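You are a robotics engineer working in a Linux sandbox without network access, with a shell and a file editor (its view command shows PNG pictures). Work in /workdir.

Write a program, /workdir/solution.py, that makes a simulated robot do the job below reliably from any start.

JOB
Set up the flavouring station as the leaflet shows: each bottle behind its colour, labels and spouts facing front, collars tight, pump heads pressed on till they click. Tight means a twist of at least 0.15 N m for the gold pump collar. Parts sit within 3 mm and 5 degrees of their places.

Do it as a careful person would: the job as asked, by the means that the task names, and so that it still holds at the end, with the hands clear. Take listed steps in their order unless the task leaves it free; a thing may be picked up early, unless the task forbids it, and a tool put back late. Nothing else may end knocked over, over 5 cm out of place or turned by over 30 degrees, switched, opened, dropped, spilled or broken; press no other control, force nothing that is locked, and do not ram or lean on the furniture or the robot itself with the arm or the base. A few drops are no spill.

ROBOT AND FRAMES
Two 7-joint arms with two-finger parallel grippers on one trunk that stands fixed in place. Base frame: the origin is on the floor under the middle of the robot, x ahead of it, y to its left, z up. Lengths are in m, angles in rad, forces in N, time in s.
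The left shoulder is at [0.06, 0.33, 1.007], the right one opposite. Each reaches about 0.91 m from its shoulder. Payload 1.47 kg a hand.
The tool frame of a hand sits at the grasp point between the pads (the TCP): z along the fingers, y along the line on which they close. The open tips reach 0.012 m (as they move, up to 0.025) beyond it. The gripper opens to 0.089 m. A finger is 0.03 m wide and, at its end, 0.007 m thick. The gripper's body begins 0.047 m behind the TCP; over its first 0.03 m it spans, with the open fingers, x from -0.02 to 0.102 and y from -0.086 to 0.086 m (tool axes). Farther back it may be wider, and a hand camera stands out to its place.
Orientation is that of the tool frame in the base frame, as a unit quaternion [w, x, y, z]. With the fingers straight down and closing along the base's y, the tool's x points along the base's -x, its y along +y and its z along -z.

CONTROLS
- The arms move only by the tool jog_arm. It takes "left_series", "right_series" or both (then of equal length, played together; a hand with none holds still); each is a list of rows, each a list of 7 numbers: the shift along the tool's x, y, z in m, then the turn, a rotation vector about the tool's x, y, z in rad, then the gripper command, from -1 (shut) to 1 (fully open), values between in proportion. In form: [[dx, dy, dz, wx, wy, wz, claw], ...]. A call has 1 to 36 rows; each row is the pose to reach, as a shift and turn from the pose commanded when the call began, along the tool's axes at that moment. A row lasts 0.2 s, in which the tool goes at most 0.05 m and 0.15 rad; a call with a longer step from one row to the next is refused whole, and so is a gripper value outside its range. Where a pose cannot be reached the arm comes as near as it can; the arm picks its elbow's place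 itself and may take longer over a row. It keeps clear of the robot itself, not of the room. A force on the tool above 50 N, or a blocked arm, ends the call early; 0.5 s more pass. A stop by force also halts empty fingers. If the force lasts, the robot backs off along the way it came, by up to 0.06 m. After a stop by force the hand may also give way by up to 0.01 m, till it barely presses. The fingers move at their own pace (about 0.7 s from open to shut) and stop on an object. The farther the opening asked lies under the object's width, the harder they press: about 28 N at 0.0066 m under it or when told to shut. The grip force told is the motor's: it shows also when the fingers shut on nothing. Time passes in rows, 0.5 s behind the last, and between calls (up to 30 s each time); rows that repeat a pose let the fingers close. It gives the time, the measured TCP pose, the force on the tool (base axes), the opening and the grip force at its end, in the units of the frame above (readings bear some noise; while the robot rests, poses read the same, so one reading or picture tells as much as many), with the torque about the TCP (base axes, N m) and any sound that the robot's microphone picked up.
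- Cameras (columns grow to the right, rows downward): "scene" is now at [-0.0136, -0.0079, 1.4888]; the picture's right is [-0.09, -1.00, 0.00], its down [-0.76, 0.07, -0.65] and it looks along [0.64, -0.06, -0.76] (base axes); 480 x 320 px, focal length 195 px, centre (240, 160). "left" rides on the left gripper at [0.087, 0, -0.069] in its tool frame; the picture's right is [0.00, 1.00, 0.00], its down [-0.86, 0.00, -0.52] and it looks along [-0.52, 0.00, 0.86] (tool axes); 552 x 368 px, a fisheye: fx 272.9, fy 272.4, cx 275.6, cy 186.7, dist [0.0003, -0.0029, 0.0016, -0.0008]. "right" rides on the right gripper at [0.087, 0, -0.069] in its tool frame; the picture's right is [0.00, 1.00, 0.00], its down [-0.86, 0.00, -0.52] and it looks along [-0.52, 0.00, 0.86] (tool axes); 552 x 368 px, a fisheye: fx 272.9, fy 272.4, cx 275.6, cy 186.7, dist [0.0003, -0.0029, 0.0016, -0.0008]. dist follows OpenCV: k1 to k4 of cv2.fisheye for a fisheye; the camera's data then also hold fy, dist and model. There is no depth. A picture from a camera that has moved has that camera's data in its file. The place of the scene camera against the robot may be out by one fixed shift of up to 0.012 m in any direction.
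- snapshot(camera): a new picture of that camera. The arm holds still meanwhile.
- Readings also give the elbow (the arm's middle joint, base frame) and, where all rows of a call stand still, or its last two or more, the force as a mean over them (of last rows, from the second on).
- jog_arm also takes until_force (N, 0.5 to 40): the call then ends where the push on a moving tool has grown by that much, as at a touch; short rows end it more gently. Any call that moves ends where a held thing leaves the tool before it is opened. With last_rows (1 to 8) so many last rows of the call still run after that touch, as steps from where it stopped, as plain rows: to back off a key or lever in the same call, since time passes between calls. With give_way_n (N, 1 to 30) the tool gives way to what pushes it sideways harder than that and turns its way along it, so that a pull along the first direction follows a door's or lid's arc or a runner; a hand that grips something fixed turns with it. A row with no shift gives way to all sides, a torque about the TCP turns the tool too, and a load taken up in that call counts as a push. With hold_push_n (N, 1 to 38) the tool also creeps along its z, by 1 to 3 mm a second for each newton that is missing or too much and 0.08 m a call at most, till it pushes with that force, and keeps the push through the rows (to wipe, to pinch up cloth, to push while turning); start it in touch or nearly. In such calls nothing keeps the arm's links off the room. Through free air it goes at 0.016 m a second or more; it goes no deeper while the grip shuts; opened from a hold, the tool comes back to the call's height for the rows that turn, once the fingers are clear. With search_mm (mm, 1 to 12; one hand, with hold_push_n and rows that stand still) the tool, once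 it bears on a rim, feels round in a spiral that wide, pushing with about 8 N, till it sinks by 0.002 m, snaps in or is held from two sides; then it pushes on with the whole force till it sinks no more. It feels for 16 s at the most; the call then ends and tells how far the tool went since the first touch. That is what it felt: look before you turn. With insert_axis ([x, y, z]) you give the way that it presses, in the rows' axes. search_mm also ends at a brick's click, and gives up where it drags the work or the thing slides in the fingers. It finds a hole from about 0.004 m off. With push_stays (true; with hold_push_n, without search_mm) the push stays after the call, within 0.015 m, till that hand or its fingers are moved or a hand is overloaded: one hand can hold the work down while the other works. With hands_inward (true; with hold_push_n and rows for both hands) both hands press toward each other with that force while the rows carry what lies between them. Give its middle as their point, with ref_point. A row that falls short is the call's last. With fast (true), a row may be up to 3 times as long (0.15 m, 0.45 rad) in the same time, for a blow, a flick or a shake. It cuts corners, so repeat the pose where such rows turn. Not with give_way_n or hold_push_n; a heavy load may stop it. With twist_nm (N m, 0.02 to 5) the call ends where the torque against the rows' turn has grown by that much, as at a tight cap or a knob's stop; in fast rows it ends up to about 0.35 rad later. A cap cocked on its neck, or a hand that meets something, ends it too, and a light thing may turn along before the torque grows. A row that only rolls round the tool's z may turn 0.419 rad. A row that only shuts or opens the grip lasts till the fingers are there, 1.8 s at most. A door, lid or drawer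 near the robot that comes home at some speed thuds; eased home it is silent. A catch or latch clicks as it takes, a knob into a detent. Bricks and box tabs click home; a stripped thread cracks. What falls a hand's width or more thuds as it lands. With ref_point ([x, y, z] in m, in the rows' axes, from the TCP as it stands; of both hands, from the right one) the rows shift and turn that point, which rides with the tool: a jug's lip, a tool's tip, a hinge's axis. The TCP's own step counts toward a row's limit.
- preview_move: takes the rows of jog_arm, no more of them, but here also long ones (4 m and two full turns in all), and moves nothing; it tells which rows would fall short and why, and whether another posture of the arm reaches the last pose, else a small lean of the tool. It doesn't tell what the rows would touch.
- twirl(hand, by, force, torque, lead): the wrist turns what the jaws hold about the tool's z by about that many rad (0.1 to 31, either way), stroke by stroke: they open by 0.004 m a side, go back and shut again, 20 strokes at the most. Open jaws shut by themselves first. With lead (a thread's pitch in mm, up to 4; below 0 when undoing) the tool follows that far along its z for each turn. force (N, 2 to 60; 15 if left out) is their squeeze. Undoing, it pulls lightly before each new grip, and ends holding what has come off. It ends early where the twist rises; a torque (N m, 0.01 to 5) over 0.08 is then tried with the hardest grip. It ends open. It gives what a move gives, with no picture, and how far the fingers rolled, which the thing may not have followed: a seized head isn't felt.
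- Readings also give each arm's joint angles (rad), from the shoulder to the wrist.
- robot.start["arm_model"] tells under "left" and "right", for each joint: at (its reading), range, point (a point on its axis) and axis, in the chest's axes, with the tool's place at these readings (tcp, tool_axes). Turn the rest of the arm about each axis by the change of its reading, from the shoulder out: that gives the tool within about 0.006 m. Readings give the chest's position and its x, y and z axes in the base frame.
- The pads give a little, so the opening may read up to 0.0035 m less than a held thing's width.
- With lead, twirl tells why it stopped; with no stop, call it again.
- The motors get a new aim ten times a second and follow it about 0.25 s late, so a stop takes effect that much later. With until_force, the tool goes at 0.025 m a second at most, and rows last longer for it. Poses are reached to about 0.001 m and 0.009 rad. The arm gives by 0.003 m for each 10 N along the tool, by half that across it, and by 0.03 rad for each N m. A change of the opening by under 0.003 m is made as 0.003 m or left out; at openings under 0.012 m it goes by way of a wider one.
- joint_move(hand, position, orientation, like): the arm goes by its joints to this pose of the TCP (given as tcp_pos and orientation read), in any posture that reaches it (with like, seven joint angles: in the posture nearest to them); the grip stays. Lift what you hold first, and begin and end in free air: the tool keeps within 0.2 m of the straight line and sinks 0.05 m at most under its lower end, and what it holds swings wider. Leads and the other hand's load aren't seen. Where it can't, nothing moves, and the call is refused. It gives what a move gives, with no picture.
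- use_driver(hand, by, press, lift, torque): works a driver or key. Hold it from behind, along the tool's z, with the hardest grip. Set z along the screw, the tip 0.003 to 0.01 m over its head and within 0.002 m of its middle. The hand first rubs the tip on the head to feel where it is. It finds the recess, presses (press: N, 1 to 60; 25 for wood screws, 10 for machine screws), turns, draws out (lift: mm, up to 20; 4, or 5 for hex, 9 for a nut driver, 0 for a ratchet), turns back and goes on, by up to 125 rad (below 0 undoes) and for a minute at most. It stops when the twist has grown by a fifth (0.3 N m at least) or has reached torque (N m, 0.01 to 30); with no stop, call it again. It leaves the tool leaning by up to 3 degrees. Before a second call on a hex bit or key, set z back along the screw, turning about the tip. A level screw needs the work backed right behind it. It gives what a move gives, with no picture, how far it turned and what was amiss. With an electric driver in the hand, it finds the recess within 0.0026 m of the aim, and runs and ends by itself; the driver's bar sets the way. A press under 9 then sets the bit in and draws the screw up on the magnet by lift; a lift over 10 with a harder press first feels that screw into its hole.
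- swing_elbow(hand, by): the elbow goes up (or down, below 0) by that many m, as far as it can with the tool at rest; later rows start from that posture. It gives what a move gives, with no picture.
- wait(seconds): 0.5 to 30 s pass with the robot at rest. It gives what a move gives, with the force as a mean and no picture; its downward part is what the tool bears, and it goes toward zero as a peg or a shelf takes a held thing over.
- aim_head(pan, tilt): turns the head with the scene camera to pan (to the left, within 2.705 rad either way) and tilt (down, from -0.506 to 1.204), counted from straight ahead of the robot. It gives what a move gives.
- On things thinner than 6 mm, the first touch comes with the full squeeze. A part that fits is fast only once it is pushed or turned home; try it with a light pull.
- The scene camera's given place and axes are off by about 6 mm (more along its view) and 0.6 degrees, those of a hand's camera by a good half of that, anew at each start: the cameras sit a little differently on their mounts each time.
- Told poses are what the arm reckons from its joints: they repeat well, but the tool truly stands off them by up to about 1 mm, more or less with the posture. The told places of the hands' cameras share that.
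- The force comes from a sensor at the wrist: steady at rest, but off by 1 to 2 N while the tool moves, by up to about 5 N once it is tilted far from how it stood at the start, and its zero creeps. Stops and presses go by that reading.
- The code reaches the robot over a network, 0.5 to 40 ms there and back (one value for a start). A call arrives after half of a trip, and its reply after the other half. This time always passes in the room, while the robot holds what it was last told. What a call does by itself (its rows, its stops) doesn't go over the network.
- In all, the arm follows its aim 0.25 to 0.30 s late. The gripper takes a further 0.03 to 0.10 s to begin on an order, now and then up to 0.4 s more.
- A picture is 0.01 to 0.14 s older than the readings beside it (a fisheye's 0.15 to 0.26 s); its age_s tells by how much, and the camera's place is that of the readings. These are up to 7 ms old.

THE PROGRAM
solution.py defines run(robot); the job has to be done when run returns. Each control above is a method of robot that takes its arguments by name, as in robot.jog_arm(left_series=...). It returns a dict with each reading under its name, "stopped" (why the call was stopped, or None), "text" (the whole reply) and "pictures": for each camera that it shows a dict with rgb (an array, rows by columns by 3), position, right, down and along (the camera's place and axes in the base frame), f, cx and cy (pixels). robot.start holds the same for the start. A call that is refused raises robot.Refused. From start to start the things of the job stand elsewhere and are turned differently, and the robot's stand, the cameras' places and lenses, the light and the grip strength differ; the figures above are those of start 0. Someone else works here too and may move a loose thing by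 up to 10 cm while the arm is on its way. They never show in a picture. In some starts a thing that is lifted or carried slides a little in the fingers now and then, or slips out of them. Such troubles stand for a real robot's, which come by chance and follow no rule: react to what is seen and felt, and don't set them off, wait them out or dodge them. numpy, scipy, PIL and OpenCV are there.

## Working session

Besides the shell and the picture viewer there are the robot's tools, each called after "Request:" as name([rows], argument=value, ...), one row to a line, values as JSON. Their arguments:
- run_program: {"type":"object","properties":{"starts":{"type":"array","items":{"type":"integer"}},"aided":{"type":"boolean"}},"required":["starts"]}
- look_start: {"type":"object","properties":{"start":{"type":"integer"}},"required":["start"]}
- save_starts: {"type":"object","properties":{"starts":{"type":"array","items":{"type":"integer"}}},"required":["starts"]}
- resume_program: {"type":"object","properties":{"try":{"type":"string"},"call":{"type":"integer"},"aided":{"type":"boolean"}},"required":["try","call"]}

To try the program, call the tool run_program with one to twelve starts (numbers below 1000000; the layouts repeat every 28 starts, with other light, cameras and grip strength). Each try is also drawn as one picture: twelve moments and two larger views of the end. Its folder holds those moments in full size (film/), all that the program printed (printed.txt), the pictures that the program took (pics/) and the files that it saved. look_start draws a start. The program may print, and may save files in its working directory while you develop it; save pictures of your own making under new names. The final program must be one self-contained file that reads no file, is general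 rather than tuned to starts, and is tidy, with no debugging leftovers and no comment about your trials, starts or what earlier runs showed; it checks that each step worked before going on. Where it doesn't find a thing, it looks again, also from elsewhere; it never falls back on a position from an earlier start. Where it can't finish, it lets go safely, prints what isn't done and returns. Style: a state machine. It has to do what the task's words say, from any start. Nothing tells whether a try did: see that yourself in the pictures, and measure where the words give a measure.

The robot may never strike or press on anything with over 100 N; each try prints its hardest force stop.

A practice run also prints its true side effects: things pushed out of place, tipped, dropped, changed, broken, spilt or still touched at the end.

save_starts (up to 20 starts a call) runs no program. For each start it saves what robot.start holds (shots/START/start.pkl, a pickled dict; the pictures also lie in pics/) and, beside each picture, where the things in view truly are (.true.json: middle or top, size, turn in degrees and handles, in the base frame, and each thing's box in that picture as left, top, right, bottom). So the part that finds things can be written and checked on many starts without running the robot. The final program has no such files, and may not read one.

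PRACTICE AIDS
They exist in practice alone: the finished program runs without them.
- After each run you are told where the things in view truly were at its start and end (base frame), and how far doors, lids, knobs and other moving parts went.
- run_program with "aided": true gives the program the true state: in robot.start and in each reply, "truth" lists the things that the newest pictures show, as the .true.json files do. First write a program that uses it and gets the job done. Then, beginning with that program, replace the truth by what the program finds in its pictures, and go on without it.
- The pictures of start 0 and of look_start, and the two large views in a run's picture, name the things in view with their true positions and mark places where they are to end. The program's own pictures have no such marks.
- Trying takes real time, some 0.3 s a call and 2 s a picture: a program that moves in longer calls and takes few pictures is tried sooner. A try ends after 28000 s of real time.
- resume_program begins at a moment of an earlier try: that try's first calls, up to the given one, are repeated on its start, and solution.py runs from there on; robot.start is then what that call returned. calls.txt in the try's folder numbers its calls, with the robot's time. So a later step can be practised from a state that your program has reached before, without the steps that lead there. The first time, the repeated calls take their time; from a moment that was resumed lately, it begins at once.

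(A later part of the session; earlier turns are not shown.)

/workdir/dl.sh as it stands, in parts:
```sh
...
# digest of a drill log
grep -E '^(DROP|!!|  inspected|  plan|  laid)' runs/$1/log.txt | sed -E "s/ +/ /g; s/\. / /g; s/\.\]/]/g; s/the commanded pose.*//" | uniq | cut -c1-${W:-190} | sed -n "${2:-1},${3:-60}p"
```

```bash
cd /workdir && for s in 19 2 1; do echo == $s; grep -B7 -m1 'bring: it found no way' runs/018_start$s/log.txt | sed -E "s/ +/ /g; s/F \[[^]]*\] T [^o]*//" | cut -c1-150; done; echo; grep -B8 'left the tool' runs/018_start2/log.txt | sed -E "s/ +/ /g; s/ T [^o]*/ /" | cut -c1-130 | head -10;  grep -B9 'left the tool' runs/018_start10/log.txt | sed -E "s/ +/ /g; s/ T [^o]*/ /" | cut -c1-130 | head -10; grep -A2 -B1 -m3 "refused\|Refused" runs/018_start19/calls.txt | cut -c1-300 | head; tail -3 runs/018_start19/calls.txt | cut -c1-400
```

```text
== 19
 lifted [-0.6 -0.5 -0.8] dyaw 0.7 tilt 0.1/0
 #313 403.5 join r n=0 [609.8 -34.7 835.9] op 23.5 J [ 0.6 0.5 -0.2 2.1 -0.1 -0.1 0.2] 
 #314 404.7 join r n=0 [590.5 58.7 834.6] op 23.5 J [ 1. 0.6 -0.3 2. -0.1 0. 0.5] 
 #315 405.7 join r n=0 [571.1 153. 834.6] op 23.5 J [ 1.1 0.7 -0.4 1.7 -0.2 0.2 0.7] 
 #316 406.9 join r n=0 [552.1 247.8 833.9] op 23.5 J [ 1.1 0.9 -0.3 1.4 -0.2 0.5 0.9] 
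 #317 407.9 join r n=0 [542.3 294.5 833.2] op 23.5 J [ 1.2 1. -0.3 1.1 -0.2 0.6 0.9] 
 #318 408.9 join r n=0 [536.4 318.3 833.6] op 23.5 J [ 1.2 1.1 -0.3 0.9 -0.2 0.7 0.9] 
!! bring: it found no way there; nothing moved
== 2
 lifted [0. 1. 0.8] dyaw -40.0 tilt 0.0/0
 #1232 1633.3 join r n=0 [492.5 -96.5 840.7] op 34.7 J [ 0.5 0.1 -0. 2.5 0. 0.2 -0.1] hardest press of base, trunk or arm so far=40 N stops so far=2
 #1233 1634.6 join r n=0 [497.3 9.4 839.7] op 34.7 J [ 0.8 0.3 -0.1 2.2 -0.1 0.3 0.2] hardest press of base, trunk or arm so far=40 N stops so far=2
 #1234 1635.7 join r n=0 [502.2 114.4 840.5] op 34.7 J [ 0.9 0.5 -0.1 1.9 -0.1 0.4 0.5] hardest press of base, trunk or arm so far=40 N stops so far=2
 #1235 1637.2 join r n=0 [506.4 219.7 840.4] op 34.7 J [ 1. 0.7 -0.1 1.5 -0.1 0.6 0.6] hardest press of base, trunk or arm so far=40 N stops so far=2
 #1236 1638.3 join r n=0 [509.4 272.2 840.4] op 34.7 J [ 1. 0.9 -0.1 1.1 -0.1 0.8 0.6] hardest press of base, trunk or arm so far=40 N stops so far=2
 #1237 1639.4 join r n=0 [511.1 297.5 839.8] op 34.7 J [ 1.1 1. -0.1 0.9 -0.1 0.9 0.6] hardest press of base, trunk or arm so far=40 N stops so far=2
!! bring: it found no way there; nothing moved
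== 1
 #1114 pic 142
 lifted [ 597.7 -518.2 776. ] dyaw 132.0 tilt 0.3/180
 #1115 1443.4 join r n=0 [517. 54.2 838.1] op 24.1 J [ 1. 0.4 -0.3 2.1 -0.1 0.2 0.5] stops so far=3, the hardest at 70 N
 #1116 1444.8 join r n=0 [480.7 209.4 835.4] op 24.1 J [ 1.2 0.7 -0.3 1.6 -0.1 0.5 0.8] stops so far=3, the hardest at 70 N
 #1117 1446.0 join r n=0 [462.6 286.2 834.1] op 24.1 J [ 1.2 0.9 -0.2 1.3 -0.2 0.7 0.9] stops so far=3, the hardest at 70 N
 #1118 1447.0 join r n=0 [452.8 324.4 833.1] op 24.1 J [ 1.2 1. -0.2 1. -0.1 0.8 0.9] stops so far=3, the hardest at 70 N
 #1119 1448.1 join r n=0 [448.5 343.6 833. ] op 24.1 J [ 1.2 1.1 -0.2 0.9 -0.1 0.9 0.9] stops so far=3, the hardest at 70 N
!! bring: it found no way there; nothing moved

 #700 888.4 jog_ r n=11 {'until_force': 6} [ 427.8 -240.4 788.9] F [-1.1 -0.7 1.3] op 49.9 J [0.2 0.3 0. 2.2 0. 1.1 0.1] stopped i
 #701 889.4 jog_ r n=2 [ 427.7 -240.5 788.9] F [-0.9 -0.6 1.3] op 49.9 J [0.2 0.3 0. 2.2 0. 1.1 0.1] right joints allow a turn abo
 #702 890.8 jog_ r n=2 [ 428.8 -241.2 790.8] F [-0.2 -2. 3.4] op 35.2 J [0.2 0.3 0. 2.2 0. 1.1 0.1] right joints allow a turn abou
 #703 892.6 jog_ r n=6 [ 427.2 -240.7 814. ] F [-0.8 -0.7 -0.3] op 35.2 J [0.2 0.3 0. 2.2 0. 1.2 0.1] right joints allow a turn ab
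 #704 893.7 join r n=0 [ 427.6 -241.3 905.7] F [-1. -0.7 -0.2] op 35.2 J [0.2 0.1 0. 2.1 0. 1.4 0.1] 
 #705 894.8 join r n=0 [ 428. -240.6 996.8] F [-0.8 -0.8 0.1] op 35.2 J [0.2 0. 0. 1.9 0. 1.7 0.1] 
 #706 896.8 join r n=0 [ 427.3 -241.4 996.8] F [-0.9 -0.5 -0.2] op 35.2 J [ 0.2 -0.7 0. 2.7 0. 0.7 -0. ] 
 #707 898.3 join r n=0 [ 457.8 -173. 996.8] F [-1.4 -0.6 -0.3] op 35.2 J [ 0.4 -0.6 0. 2.8 0. 0.1 -0. ] 
 #708 900.2 join r n=0 [ 487.2 -104. 996.7] F [-1.4 -0.2 -0.5] op 0.0 J [ 0.5 -0.2 -0. 2.8 0. -0.7 -0. ] stopped (right hand): the
!! pick_up: the right hand was stopped: stopped (right hand): the held thing left the tool; the commanded pose is now the measured
 #596 812.0 join r n=0 [ 511.6 -137.5 1011.5] F [0.6 0.6 0.5] op 88.7 J [ 0.1 -0.2 0.2 2.3 0.7 0.7 -1.1] hardest press of base, tr
 #597 814.0 join r n=0 [556.6 -17.5 976.8] F [0.6 0.4 0.1] op 88.7 J [ 0.1 0.2 0.4 2. 0.8 0.7 -1.4] hardest press of base, trunk o
 #598 815.0 join r n=0 [579.5 43. 958.9] F [0.8 0.6 0.2] op 88.7 J [ 0.1 0.4 0.4 1.8 0.7 0.8 -1.5] hardest press of base, trunk or
 #599 816.2 join r n=0 [601.7 103.1 942.7] F [0.7 0.9 0.3] op 88.7 J [ 0.1 0.7 0.5 1.4 0.6 0.9 -1.6] hardest press of base, trunk 
 #600 818.0 join r n=0 [602. 103.5 826.2] F [ 0.5 0.4 -0.1] op 88.7 J [ 0. 0.9 0.6 1.5 0.4 0.7 -1.6] hardest press of base, trunk 
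 #601 819.2 jog_ r n=2 [602. 103.5 826.2] F [ 0.4 0.5 -0.1] op 80.8 J [ 0. 0.9 0.6 1.5 0.4 0.7 -1.6] right joints allow a turn abo
 #602 820.4 jog_ r n=3 [602.4 103.6 806.4] F [0.8 0.3 0.4] op 80.8 J [ 0.1 1. 0.6 1.5 0.4 0.7 -1.7] right joints allow a turn abou
 #603 823.4 jog_ r n=12 {'until_force': 6} [601.8 102.9 772.3] F [0.7 0.4 0.1] op 80.8 J [ 0.1 1. 0.6 1.5 0.4 0.6 -1.7] right join
 #604 825.1 jog_ r n=2 [602.7 103. 775.1] F [ 0. -1.5 4.8] op 65.5 J [ 0.1 1. 0.6 1.5 0.4 0.6 -1.7] right joints allow a turn abou
 #605 826.1 jog_ r n=6 [602.2 102.5 784.1] F [ 0.5 -0.1 0.1] op 23.9 J [ 0.1 1. 0.6 1.5 0.4 0.6 -1.7] stopped in row 3 (right hand
339 435.4 s jog_arm
340 437.3 s jog_arm
341 438.1 s jog_arm
```

```bash
cd /workdir; ls; wc -l src/*
```

```text
an1.py
an2.py
an3.py
an4.py
an5.py
an6.py
build.sh
dev.py
dl.sh
drill.py
e1.py
e2.py
e3.py
e4.py
e5.py
exp1.py
exp2.py
hooks.py
lg.sh
lib0.py
lib1.py
log.txt
m2.py
mk.sh
mkd.sh
mock.py
pics
runs
s1.py
s2.py
s3.py
s4.py
shots
sol.py
solution.py
src
start0
t1.py
t10.py
t11.py
t12.py
t13.py
t14.py
t15.py
t16.py
t17.py
t18.py
t19.py
t2.py
t20.py
t21.py
t22.py
t23.py
t24.py
t25.py
t26.py
t3.py
t4.py
t5.py
t6.py
t7.py
t8.py
t9.py
tools.py
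v
  167 src/p1_geometry.py
  111 src/p2_shapes.py
  311 src/p3_vision.py
  269 src/p4_arm.py
  212 src/p5_plan.py
  708 src/p6_job.py
 1778 total
```

```bash
cd /workdir; cat src/p1_geometry.py src/p2_shapes.py
```

```text
"""Sets up the flavouring station: pan, grate, bottles, pumps, collars and heads, in the leaflet's order."""
from copy import copy
from dataclasses import dataclass
from functools import lru_cache
from itertools import islice
from operator import itemgetter

import cv2
import numpy as np
from scipy.spatial import ConvexHull
from scipy.spatial.transform import Rotation

MM = 0.001
DEG = np.pi / 180
UP = np.array([0.0, 0.0, 1.0])
by_first = itemgetter(0)


# ---------------------------------------------------------------- poses (4 x 4 matrices)

def pose(position=(0, 0, 0), axes=None):
    result = np.eye(4)
    result[:3, 3] = position
    if axes is not None:
        result[:3, :3] = axes
    return result


def turn(x=0.0, y=0.0, z=0.0):
    return cv2.Rodrigues(np.array([x, y, z], float))[0]


def screw(six):
    """The pose made of a shift and a rotation vector."""
    return pose(six[:3], turn(*six[3:]))


def unscrew(frame):
    return np.r_[frame[:3, 3], Rotation.from_matrix(frame[:3, :3]).as_rotvec()]


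def inverse(frame):
    return pose(-frame[:3, :3].T @ frame[:3, 3], frame[:3, :3].T)


def carry(frame, points):
    return np.asarray(points) @ frame[:3, :3].T + frame[:3, 3]


def shifted(frame, by):
    return pose(frame[:3, 3] + by, frame[:3, :3])


def pivot(point, axes):
    """A turn about a point."""
    return pose(point, axes) @ pose(np.negative(point))


def distance(a, b):
    return np.linalg.norm(a[:3, 3] - b[:3, 3])


def angle_between(a, b):
    return np.linalg.norm(unscrew(inverse(a) @ b)[3:])


def heading(frame):
    return np.arctan2(frame[1, 0] - frame[0, 1], frame[0, 0] + frame[1, 1])


def lean(frame):
    return np.arccos(np.clip(frame[2, 2], -1, 1))


def unit(vectors):
    return vectors / (np.linalg.norm(vectors, axis=-1, keepdims=True) + 1e-12)


def all_sides(count):
    """Directions spread evenly over the sphere."""
    heights, angles = 1 - (2 * np.arange(count) + 1) / count, np.arange(count) * np.pi * (3 - 5 ** 0.5)
    return np.c_[np.sqrt(1 - heights ** 2) * np.cos(angles), np.sqrt(1 - heights ** 2) * np.sin(angles), heights]


def swing(start, goal):
    """The shortest turn that takes one direction to another."""
    return turn(*unit(np.cross(start, goal)) * np.arccos(np.clip(np.dot(start, goal), -1, 1)))


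def lattice(xs, ys, zs):
    return np.stack(np.meshgrid(xs, ys, zs), axis=-1).reshape(-1, 3)


# ---------------------------------------------------------------- shapes (given in mm)

class Solid:
    """A convex piece of a thing. Its look names the colour that tells it from its surroundings."""

    def __init__(self, corners, look=None):
        corners = np.array(corners, float) * MM
        hull = ConvexHull(corners)
        self.look, self.corners = look, corners
        self.planes = np.unique(hull.equations.round(7), axis=0)
        self.centre = (corners.min(0) + corners.max(0)) / 2
        self.radius = np.linalg.norm(corners - self.centre, axis=1).max()
        rows = []
        for face, others in enumerate(hull.neighbors):
            for corner, other in enumerate(others):
                normals = hull.equations[[face, other], :3]
                if face < other and normals[0] @ normals[1] < 0.9999:
                    a, b = corners[np.delete(hull.simplices[face], corner)]
                    count = max(1, round(np.linalg.norm(b - a) / (2.5 * MM)))
                    rows += [(a + (b - a) * (k + 0.5) / count, unit(b - a), *normals) for k in range(count)]
        self.marks = np.array(rows).transpose(1, 0, 2)
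        self.points = self.marks[0]

    def entry(self, eye, rays):
        """How far each ray runs before it enters the solid."""
        depth = np.full(len(rays), np.inf)
        offset = self.centre - eye
        near = offset @ offset - (rays @ offset) ** 2 < self.radius ** 2
        slope = rays[near] @ self.planes[:, :3].T
        reach = -(self.planes[:, :3] @ eye + self.planes[:, 3]) / np.where(slope == 0, 1e-12, slope)
        enter = np.where(slope < 0, reach, -np.inf).max(1)
        leave = np.where(slope >= 0, reach, np.inf).min(1)
        depth[near] = np.where((enter < leave) & (enter > 0), enter, np.inf)
        return depth

    def gap(self, points):
        """A lower bound of the distance of the nearest point."""
        return (points @ self.planes[:, :3].T + self.planes[:, 3]).max(1).min()


def box(xs, ys, zs, look=None):
    return Solid([(x, y, z) for x in xs for y in ys for z in zs], look)


def lathe(rings, look=None, sides=32):
    """A round solid from (diameter, height) pairs."""
    angles = np.arange(sides) * 2 * np.pi / sides
    return Solid([(d / 2 * np.cos(a), d / 2 * np.sin(a), z) for d, z in rings for a in angles], look)


def rod(diameter, low, high, look=None):
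    return lathe([(diameter, low), (diameter, high)], look)


def pipe(diameter, start, end, look=None):
    ring = carry(pose(axes=swing(UP, unit(np.subtract(end, start)))), [turn(z=a * DEG)[0] for a in range(0, 360, 30)])
    return Solid(np.vstack([ring * diameter / 2 + point for point in (start, end)]), look)


def slab(length, width, radius, zs, look=None):
    """A block with rounded upright edges."""
    angles = np.linspace(0, np.pi / 2, 4)
    return Solid([(sx * (length / 2 - radius + radius * np.cos(a)), sy * (width / 2 - radius + radius * np.sin(a)), z)
                  for a in angles for sx in (-1, 1) for sy in (-1, 1) for z in zs], look)


def bounds(solids, frame):
    """The least and the greatest coordinates of a thing."""
    corners = carry(frame, np.vstack([solid.corners for solid in solids]))
    return corners.min(0), corners.max(0)


def foot(solids, frame):
    return bounds(solids, frame)[0][2]


# Every thing has its origin under its middle, z up and, once it is in its place, x pointing away from the robot.
POCKETS = {"orange": 99, "green": 33, "red": -33, "blue": -99}

STAND = [box((-72, 72), (-138, 138), (0, 19), "wood"), box((2.3, 71.7), (-138, 138), (19, 46), "wood")]
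STAND += [box((2.1, 10.9), (y - 17, y + 17), (31, 46.2), colour) for colour, y in POCKETS.items()]


def bottle_shape(colour):
    return [slab(48.2, 48.2, 7.7, (45, 88.8), colour), box((-24.3, 0), (-15.2, 15.2), (53.3, 79.9), "white"),
            slab(47, 47, 7.7, (0, 45)), slab(48.2, 48.2, 7.7, (88.8, 99)), rod(27, 99, 124)]


PAN_SHAPE = [box((-25.9, 25.9), (-124.9, 124.9), (0, 16), "black")]
HOLLOW_PAN = [box((-25.9, 25.9), (-124.9, 124.9), (0, 3), "black")]
HOLLOW_PAN += [box((23 * side, 25.9 * side), (-124.9, 124.9), (0, 16), "black") for side in (-1, 1)]
HOLLOW_PAN += [box((-25.9, 25.9), (122 * side, 124.9 * side), (0, 16), "black") for side in (-1, 1)]
GRATE_SHAPE = [box((-22.2, 22.2), (-121.5, 121.5), (4, 10.5), "shiny"), rod(13, 10.5, 25, "shiny")]
GRATE_SHAPE += [box((-19.3, 19.3), (8 * k + 1.8, 8 * k + 6.2), (9, 10.55), "black") for k in range(-15, 15)]
COLLAR_SHAPE = [lathe([(35.5, 0), (35.5, 19), (31, 21)], "gold"), rod(16.2, 20, 21.1)]
PUMP_SHAPE = [rod(26.7, 113.2, 115.8, "white"), rod(15.7, 115.8, 130, "black"), rod(12.8, 130, 140.6, "black"),
              rod(6.6, 140.6, 150, "black"), rod(17, 72, 113), box((-2.5, 2.5), (-2.5, 2.5), (0, 72))]
HEAD_SHAPE = [rod(23.4, 0, 20, "black"), rod(25.5, 20, 22, "black"), rod(7, -0.1, 1, "pit"),
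              pipe(6.6, (0, 0, 17.4), (-46.5, 0, 15.5), "black"), pipe(6, (-45, 0, 15.5), (-52.5, 0, 6.5), "black")]


def diameters(height, width):
    return [(turn(z=angle * DEG)[0], (0, 0, height), width) for angle in range(0, 180, 15)]


# Where the pads can close on a part, however it lies: the line between them, its middle and its length.
PAN_CLASPS = [((1, 0, 0), (x, 0, 19), 3) for x in (-24.5, 24.5)] + [((1, 0, 0), (0, 0, 8), 52)]
GRATE_CLASPS = diameters(25, 14) + [((1, 0, 0), (0, 0, 5), 44)]
BOTTLE_CLASPS = [(axis, (0, 0, 82), 48) for axis in ((1, 0, 0), (0, 1, 0))]
PUMP_CLASPS = diameters(126, 16) + diameters(92, 17)
COLLAR_CLASPS = diameters(11, 35.5) + [((0, 0, 1), (0, 0, 10.5), 21)]
HEAD_CLASPS = [((0, 1, 0), (0, 0, 11), 24), ((0, 0, 1), (0, 0, 11), 22), ((1, 0, 0), (-21.5, 0, 10), 67)]


@dataclass(eq=False)
class Kind:
    """What is known of a kind of part. Lengths are in mm, angles in degrees."""
    name: str
    solids: list
    clasps: list
    patch: tuple              # the look, radius and height of the piece that shows it from afar, however it lies
    width: float              # between the pads
    opening: float            # of the fingers as they come and go
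    pinch: tuple              # where the pads' lowest corner goes
    yaws: tuple               # of the hand against the part; none for a round part
    seat: tuple               # x and z of its place on the stand
    mouth: float              # how far above its place it can first catch on something
    home: float               # how far above its place it may seem to stop, as it can slide in the fingers
    approach: tuple           # how far before its place the hand stops to look
    standoff: tuple           # how far back and up from the grasp, and at what tilt, the hand looks at it
    zone: tuple               # where, from the stand, it is looked for first
    slant: float = 0          # how far back the camera must stay to see its sides
    sure: float = 0.5         # the share of its edges that a close look must find
    leans: tuple = (0,)       # by which the hand may lean toward the robot as it takes the part
    lift: tuple = (0, 0, 25)  # the way out of its tray or rack
    rests: float = 4          # height of its foot over the table as it waits
    afar: list = None         # its shape for the first search
    corner: tuple = None      # of a flat part that goes into a recess


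PAN = Kind("drip pan", PAN_SHAPE, PAN_CLASPS, ("black", 26, 8), 3, 18, (-24.5, 0, 8), (-90, 90), (-32.3, 12), 7, 1.8, (75,),
           (60, 130, 20), (-110, -300), sure=0.78, leans=(0, 8, 16), lift=(-15, 0, 25), corner=(25.9, 124.9))
GRATE = Kind("grate", GRATE_SHAPE, GRATE_CLASPS, ("ribbed", 22, 8), 14, 34, (0, 0, 13), tuple(range(-45, 46, 5)), (-32.3, 16),
             12, 3, (62,), (50, 75, 20), (-200, -270), rests=11, afar=[box((-22, 22), (-121, 121), (4, 10.5), "ribbed")],
             corner=(22, 121))
BOTTLES = {colour: Kind(f"{colour} bottle", bottle_shape(colour), BOTTLE_CLASPS, (colour, 26, 67), 48, 57, (0, 0, 76), (0,),
                        (38, 12), 34, 28, (60,), (120, 65, 35), (-60, 300), slant=120, sure=0.6) for colour in POCKETS}
PUMP = Kind("pump", PUMP_SHAPE, PUMP_CLASPS, ("black", 10, 128), 16, 40, (0, 0, 118.5), (), (38, 24), 112, 24, (60,),
            (45, 50, 25), (-30, -300), lift=(0, 0, 60))
COLLAR = Kind("collar", COLLAR_SHAPE, COLLAR_CLASPS, ("gold", 17, 10), 35, 48, (0, 0, 8.5), (), (38, 131), 43, 19, (100, 40),
              (45, 50, 20), (-140, 300))
HEAD = Kind("head", HEAD_SHAPE, HEAD_CLASPS, ("black", 13, 11), 24, 38, (0, 0, 4), tuple(range(-15, 16, 5)), (38, 171), 3, 19,
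            (100, 40), (60, 50, 20), (-170, 300))

THREAD_ANGLE = 1080 * DEG
THREAD_LENGTH = 9 * MM
HEAD_TRAVEL = 8 * MM
HEAD_HEIGHT = 22 * MM


def finger_tip(opening):
    """How far the finger tips stand out beyond the TCP."""
    return np.sqrt(0.055 ** 2 - (opening / 2 - 0.0089) ** 2) - 0.03004


@lru_cache(None)
def finger_shape(opening):
    """The fingers and their links in the tool frame."""
    inner, tip = opening / 2 / MM, finger_tip(opening) / MM
    solids = []
    for side in (-1, 1):
        def piece(half, outline, look=None):
            return Solid([(x, side * (inner + y), tip + z) for x in (-half, half) for y, z in outline], look)
        solids += [piece(13.8, [(-0.2, -3.2), (1.8, -3.2), (1.8, -38.8), (-0.2, -38.8)], "black"),
                   piece(14.5, [(1.8, -2.1), (7.9, -2.1), (9.4, -40.8), (1.8, -40.8)], "black"),
                   piece(19, [(3, -41), (16, -40), (19, -48), (33, -57), (35, -66), (3, -66)])]
    return solids


HAND_BODY = [box((-20, 102), (-45, 45), (-80, -47)), box((-38, 38), (-55, 55), (-170, -75)),
             box((-48, 48), (-48, 48), (-290, -170))]


def hand_shape(opening):
    return finger_shape(opening) + HAND_BODY
```

```bash
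cd /workdir; cat src/p3_vision.py
```

```text
# ---------------------------------------------------------------- seeing

def ribs(grey):
    """High where fine stripes cover an area, low at single edges."""
    ripple = cv2.GaussianBlur(np.abs(grey - cv2.GaussianBlur(grey, (0, 0), 2)), (0, 0), 1.5)
    return cv2.medianBlur((150 * np.tanh(ripple / 10)).astype(np.uint8), 25).astype(np.float32)


LOOKS = {
    "black": lambda r, g, b: -(r + g + b) / 3,
    "pit": lambda r, g, b: -(r + g + b) / 1.5,
    "white": lambda r, g, b: (r + g + b) / 3,
    "wood": lambda r, g, b: r - b,
    "gold": lambda r, g, b: np.minimum(r, 1.4 * g) - b,
    "orange": lambda r, g, b: 3 * np.minimum(r - g, g - b),
    "green": lambda r, g, b: g - np.maximum(r, b) + (g - r) / 2,
    "red": lambda r, g, b: r - g - np.abs(g - b),
    "blue": lambda r, g, b: b - np.maximum(r, g) + (b - r) / 2,
    "ribbed": lambda r, g, b: ribs(g),
    "shiny": lambda r, g, b: 0 * r,
    None: lambda r, g, b: 0 * r,
}
LOOK = {look: index for index, look in enumerate(LOOKS)}


def camera_pose(picture):
    axes = np.array([picture[key] for key in ("right", "down", "along")]).T
    return pose(picture["position"], Rotation.from_matrix(axes).as_matrix())


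class View:
    """One picture of a hand camera, with a map for each look that is high where that look is."""

    def __init__(self, picture, told_mount, mount, opening):
        self.tool = camera_pose(picture) @ inverse(told_mount)
        self.camera = self.tool @ mount
        self.opening = opening
        self.focal = np.array([picture["f"], picture["fy"]])
        self.centre = np.array([picture["cx"], picture["cy"]]) - 0.5
        self.bend = np.r_[picture["dist"][::-1], 1]
        self.rgb = picture["rgb"]
        self.size = np.array(self.rgb.shape[1::-1])
        rgb = cv2.GaussianBlur(self.rgb.astype(np.float32), (0, 0), 0.6)
        few = rgb[::4, ::4].reshape(-1, 3)
        grey = few[(few.min(1) > 0.7 * few.max(1)) & (few.min(1) > 50) & (few.max(1) < 250)]
        if len(grey) > 100:
            rgb /= np.median(grey / grey.mean(1, keepdims=True), axis=0)
        self.maps = np.array([look(*cv2.split(rgb)) for look in LOOKS.values()])
        self.free = self.free_area(finger_shape(opening), inverse(mount))

    def free_area(self, solids, frame):
        """The pixels inside the lens's circle that the hand does not cover."""
        covered = np.ones(self.rgb.shape[:2], np.uint8)
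        cv2.circle(covered, tuple(map(int, self.centre)), int(0.98 * self.focal[0]), 0, -1)
        covered[:2] = covered[int(0.89 * self.size[1]):] = covered[:, :2] = covered[:, -2:] = 1
        for solid in solids:
            cv2.fillConvexPoly(covered, cv2.convexHull(self.pixels(carry(frame, solid.points)).round().astype(np.int32)), 1)
        return cv2.dilate(covered, np.ones((5, 5))) == 0

    def with_fingers(self):
        other = copy(self)
        other.free = self.free_area([], None)
        return other

    def relative(self, scene):
        """A list of solids and their poses in the camera's frame."""
        return [(solids, inverse(self.camera) @ frame) for solids, frame in scene]

    def pixels(self, points):
        """Where points of the camera's frame lie in the picture."""
        across = np.hypot(points[..., 0], points[..., 1]) + 1e-9
        angle = np.arctan2(across, points[..., 2])
        return self.centre + self.focal * points[..., :2] * (angle * np.polyval(self.bend, angle ** 2) / across)[..., None]

    def rays(self, pixels):
        flat = (pixels - self.centre) / self.focal
        bent = np.linalg.norm(flat, axis=-1, keepdims=True) + 1e-9
        angle = bent / np.polyval(self.bend, bent ** 2)
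        return np.concatenate([flat / bent * np.sin(angle), np.cos(angle)], axis=-1)

    def shows(self, pixels):
        nearest = np.clip(pixels + 0.5, 0, self.size - 1).astype(int)
        return self.free[nearest[..., 1], nearest[..., 0]]

    def sample(self, looks, pixels):
        pixels = np.clip(pixels, 0, self.size - 1.001)
        corner = pixels.astype(int)
        (u, v), (a, b) = np.moveaxis(corner, -1, 0), np.moveaxis(pixels - corner, -1, 0)
        return ((1 - b) * ((1 - a) * self.maps[looks, v, u] + a * self.maps[looks, v, u + 1])
                + b * ((1 - a) * self.maps[looks, v + 1, u] + a * self.maps[looks, v + 1, u + 1]))

    def light(self, pixels):
        return self.sample(LOOK["white"], pixels) + 20


def cast(scene, rays):
    """Depth and look of what each ray meets first. The scene lists (solids, pose in the camera's frame)."""
    depths, looks = np.full(len(rays), np.inf), np.full(len(rays), LOOK[None])
    for solids, frame in scene:
        eye, local = inverse(frame)[:3, 3], rays @ frame[:3, :3]
        for solid in solids:
            depth = solid.entry(eye, local)
            looks[depth < depths] = LOOK[solid.look]
            depths = np.minimum(depth, depths)
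    return depths, looks


def thinned(keep, most):
    chosen = np.flatnonzero(keep)
    return chosen[np.linspace(0, len(chosen) - 1, min(len(chosen), most)).astype(int)]


class Outline:
    """Marks along those edges of a thing at which the picture should change from one look to another."""

    def __init__(self, view, solids, frame, others=(), most=400):
        eye = inverse(frame)[:3, 3]
        points, tangents, normals_a, normals_b = np.concatenate([solid.marks for solid in solids], axis=1)
        front_a, front_b = (((eye - points) * normals).sum(1) > 0 for normals in (normals_a, normals_b))
        keep = (front_a != front_b) | (front_a & ((normals_a * normals_b).sum(1) < 0.8))
        keep = thinned(keep & view.shows(view.pixels(carry(frame, points))), 3 * most)
        points, tangents = points[keep], tangents[keep]
        pixels, normals, length = self.lines(view, frame, points, tangents)
        probes = view.rays(np.vstack([pixels + k * normals for k in (0, -0.4, 0.4, -2, 2)]))
        depths, looks = (values.reshape(5, -1) for values in cast([(solids, frame), *others], probes))
        ranges = np.linalg.norm(carry(frame, points), axis=1)
        keep = (depths[0] > ranges - 0.7 * MM) & (length > 0.3 * view.focal[0] * MM / ranges)
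        keep = thinned(keep & (looks[1] != looks[2]) & (looks[1:3] == looks[3:]).all(0), most)
        self.points, self.tangents, self.pixels, self.normals = points[keep], tangents[keep], pixels[keep], normals[keep]
        self.inner, self.outer = looks[1:3, keep]
        self.leeway = np.clip(0.7 * MM * view.focal[0] / ranges[keep], 1, 2)
        self.either_way = np.minimum(self.inner, self.outer) == LOOK["shiny"]
        self.inner[self.either_way] = LOOK["white"]
        crowding = np.exp(6 * ((self.normals @ self.normals.T) ** 2 - 1)).sum(1) ** -0.6
        self.weights = crowding / (crowding.sum() + 1e-9) * min(1, len(keep) / 15)

    @staticmethod
    def lines(view, frame, points, tangents):
        pixels = view.pixels(carry(frame, points))
        along = view.pixels(carry(frame, points + MM * tangents)) - pixels
        return pixels, unit(along) @ [[0, 1], [-1, 0]], np.linalg.norm(along, axis=1)

    def signal(self, view, pixels):
        """What should fall across each mark, from its inner side to its outer."""
        return view.sample(self.inner, pixels) - view.sample(self.outer, pixels)

    def measure(self, view, reach):
        """Looks for each mark's edge within reach pixels; gives its offset along the normal and its clearness."""
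        steps = np.arange(-reach - 1, reach + 1.01, 0.5)
        lines = self.pixels + steps[:, None, None] * self.normals
        aside = self.normals @ [[0, 1], [-1, 0]]
        profile = sum(self.signal(view, lines + k * aside) for k in (-1, 0, 1)) / 3
        fall = profile[:-2] - profile[2:]
        fall = np.where(self.either_way, np.abs(fall), fall)
        peak = (fall[1:-1] >= fall[:-2]) & (fall[1:-1] > fall[2:])
        best = (np.where(peak, fall[1:-1], 0) * np.exp(-0.5 * (steps[2:-2, None] / reach) ** 2)).argmax(0)
        marks = np.arange(len(best))
        before, at, after = (fall[best + k, marks] for k in range(3))
        offsets = steps[best + 2] + 0.25 * (after - before) / np.maximum(2 * at - before - after, 1e-6)
        clearness = np.clip(at / view.light(self.pixels) / 0.06 - 0.2, 0, 1) * peak[best, marks]
        return np.where(clearness > 0, offsets, 0), clearness

    def agreement(self, view, frame, shifts, width):
        """How well the picture bears the outline out (at most 1) for each shift of the frame."""
        _, normals, _ = self.lines(view, frame, self.points, self.tangents)
        pixels = view.pixels(carry(frame, self.points) + shifts[:, None])
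        fall = self.signal(view, pixels - width * normals) - self.signal(view, pixels + width * normals)
        fall = np.where(self.either_way, np.abs(fall), fall)
        shown = view.shows(pixels) * self.weights
        return (np.tanh(fall / view.light(pixels) / 0.2) * shown).sum(1) / np.maximum(shown.sum(1), 0.8)


def refine(sights, spread, reaches=(5, 3, 2, 2)):
    """Fits parameters so that modelled edges fall on the pictures' edges.

    Each sight is (view, solids, place, others): place(x) is the thing's pose in the camera's frame and others
    the scene round it. Spread is how far each parameter is expected to lie from zero.
    Gives the parameters and, for each sight, the share of marks that found their edge."""
    spread = np.array(spread, float)
    x = np.zeros(len(spread))
    for reach in reaches:
        outlines = [Outline(view, solids, place(x * spread), others) for view, solids, place, others in sights]
        found = [outline.measure(sight[0], reach) for outline, sight in zip(outlines, sights)]
        clear = np.concatenate([clearness for _, clearness in found])
        trust = np.concatenate([np.full(len(c), min(1, 40 / max(len(c), 1)) / 0.3 ** 2) for _, c in found])

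        def misses(x):
            return np.concatenate([((view.pixels(carry(place(x * spread), o.points)) - o.pixels) * o.normals).sum(1) - f[0]
                                   for (view, _, place, _), o, f in zip(sights, outlines, found)])
        start, miss = x, misses(x)
        slopes = np.array([(misses(x + 0.01 * step) - miss) / 0.01 for step in np.eye(len(x))]).T
        for scale in (reach, reach / 2, reach / 3, reach / 4, reach / 4):
            weights = trust * clear / (1 + ((miss + slopes @ (x - start)) / scale) ** 2) ** 2
            normal = slopes.T @ (weights[:, None] * slopes) + np.eye(len(x))
            x = np.linalg.solve(normal, slopes.T @ (weights * (slopes @ start - miss)))
    close = np.abs(misses(x)) < np.concatenate([o.leeway for o in outlines])
    hits = np.split(clear * close, np.cumsum([len(o.points) for o in outlines])[:-1])
    return x * spread, [h @ o.weights for h, o in zip(hits, outlines)]


def sweep(view, solids, frame, radius, step, turns=(0,), others=()):
    """Tries a thing at level shifts and turns round a pose; gives the agreement and the pose of the best."""
    to_camera = inverse(view.camera)
    outline = Outline(view, solids, to_camera @ frame, view.relative(others), most=90)
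    if len(outline.points) < 10:
        return 0.0, frame
    grid = np.arange(-radius, radius + step / 2, step)
    shifts = lattice(grid, grid, [0])
    width = max(1.2, 0.7 * step * view.focal[0] / np.linalg.norm(frame[:3, 3] - view.camera[:3, 3]))
    frames = [pose(frame[:3, 3], turn(z=angle) @ frame[:3, :3]) for angle in turns]
    scores = np.array([outline.agreement(view, to_camera @ f, shifts @ to_camera[:3, :3].T, width) for f in frames])
    which, where = np.unravel_index(scores.argmax(), scores.shape)
    return scores[which, where], shifted(frames[which], shifts[where])


def fit(views, solids, frame, spread, others=(), reaches=(4, 3, 2, 2), middle=(0, 0, 0)):
    """Settles a thing on the pictures' edges; gives the share of its edges found, and its pose.
    Spread is how far it may shift along and turn about its own axes (mm, degrees), at its middle."""
    def moved(x):
        return frame @ pose(x[:3]) @ pivot(middle, turn(*x[3:]))
    sights = [(view, solids, lambda x, view=view: inverse(view.camera) @ moved(x), view.relative(others)) for view in views]
    x, shares = refine(sights, np.multiply(spread, [MM] * 3 + [DEG] * 3), reaches)
    return np.mean(shares), moved(x)


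def in_sight(view, solids, frame, others):
    """Whether a picture would show enough of a thing to judge by."""
    return len(Outline(view, solids, inverse(view.camera) @ frame, view.relative(others)).points) >= 14


def search(view, solids, centre, radius, yaws, most):
    """The likeliest poses of an upright thing whose foot is level with the centre and within the radius of it."""
    points = np.vstack([solid.points for solid in solids if solid.look])
    arm = np.linalg.norm(points[:, :2], axis=1).max()
    step, cell = (6 * MM, 48 * MM) if arm > 0.1 else (3 * MM, 30 * MM)
    turns = np.arange(-15 * DEG, 15.1 * DEG, min(1.3 * step / arm, 10 * DEG)) if yaws else [0]
    grid = np.arange(-radius, radius + cell, 2 * cell)
    spots = [centre + (x, y, 0) for x in grid for y in grid if np.hypot(x, y) < radius + cell]
    found = sorted((sweep(view, solids, pose(spot, turn(z=yaw * DEG)), cell, step, turns)
                    for spot in spots for yaw in yaws or [0]), key=lambda item: -item[0])
    poses = []
    for score, frame in found:
        if score > 0.4 and all(distance(frame, other) > 15 * MM for other in poses):
            poses.append(frame)
    return poses[:most]


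def patchiness(view, kind, points):
    """How clearly (at most 1) a picture shows a round patch of a kind's look and size at each point."""
    look, radius, _ = kind.patch
    local = carry(inverse(view.camera), points)
    pixels, sizes = view.pixels(local)[:, None], radius * MM * view.focal[0] / np.linalg.norm(local, axis=1)
    rings = sizes[:, None, None] * [turn(z=angle * DEG)[0, :2] for angle in range(0, 360, 30)]
    inner, outer = (view.sample(LOOK[look], pixels + share * rings) for share in (0.7, 1.5))
    return np.tanh((inner - outer) / view.light(pixels + 1.5 * rings) / 0.3).mean(1) * view.shows(pixels[:, 0])


def find_patches(views, kind, points, known, most):
    """The points at which all pictures show a patch of a kind that none of the known things accounts for."""
    scores = np.ones(len(points))
    for view in views:
        scores = np.minimum(scores, patchiness(view, kind, points))
        points, scores = points[scores > 0.3], scores[scores > 0.3]
    for view in views:
        local = carry(inverse(view.camera), points)
        depths = cast(view.relative(known), unit(local))[0]
        alike = cast(view.relative([thing for thing in known if thing[0] is kind.solids]), unit(local))[0]
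        scores[(depths < np.linalg.norm(local, axis=1)) | np.isfinite(alike)] = 0
    found = []
    while len(found) < most and scores.max(initial=0) > 0:
        found.append(points[scores.argmax()])
        scores[np.linalg.norm(points - found[-1], axis=1) < 2.5 * kind.patch[1] * MM] = 0
    return found


def attitudes(kind):
    """Turns that cover the ways in which a part can lie."""
    if kind.corner:
        return [turn(z=yaw * DEG) @ turn(x=roll * DEG) @ turn(y=pitch * DEG)
                for yaw in range(-90, 90, 3) for roll in (-5, 0, 5) for pitch in (-20, 0, 20, 180)]
    return [swing(UP, axis) @ turn(z=spin * DEG) for axis in all_sides(80) for spin in (range(0, 360, 20) if kind.yaws else [0])]


def find_pose(views, kind, point, others, table):
    """How sure it is that a part lies with its patch near a point, in whatever way, and its pose."""
    middle, play = kind.patch[2] * MM * UP, 0.2 * kind.patch[1] * MM
    shifts = lattice(*[(-play, 0, play)] * 3)
    guesses = []
    for axes in attitudes(kind):
        frame, scores = pose(point - axes @ middle, axes), 0
        if foot(kind.solids, frame) > table - 0.02:
            for view in views:
                to_camera = inverse(view.camera)
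                outline = Outline(view, kind.afar or kind.solids, to_camera @ frame, most=50)
                scores += outline.agreement(view, to_camera @ frame, shifts @ to_camera[:3, :3].T, 3)
            guesses.append((scores.max(), shifted(frame, shifts[scores.argmax()])))
    spread = (4, 4, 4, 12, 12, 12 if kind.yaws else 0.01)
    found = [fit(views, kind.solids, frame, spread, others, (7, 5, 3, 2, 2), middle)
             for _, frame in sorted(guesses, key=by_first)[-16:]]
    return max(((share, frame) for share, frame in found if foot(kind.solids, frame) > table - 5 * MM),
               key=by_first, default=(0, pose(point)))


def fit_fingers(views, mount):
    """The shift of a camera on its mount at which the pictures show the open fingers."""
    fingers, across = finger_shape(views[0].opening), np.arange(-9, 9.1, 1.5)
    shifts = MM * lattice(across, across, 2 * across)
    scores = sum(Outline(view, fingers, inverse(mount)).agreement(view, inverse(mount), shifts, 2.5) for view in views)
    return pose(-shifts[scores.argmax()])
```

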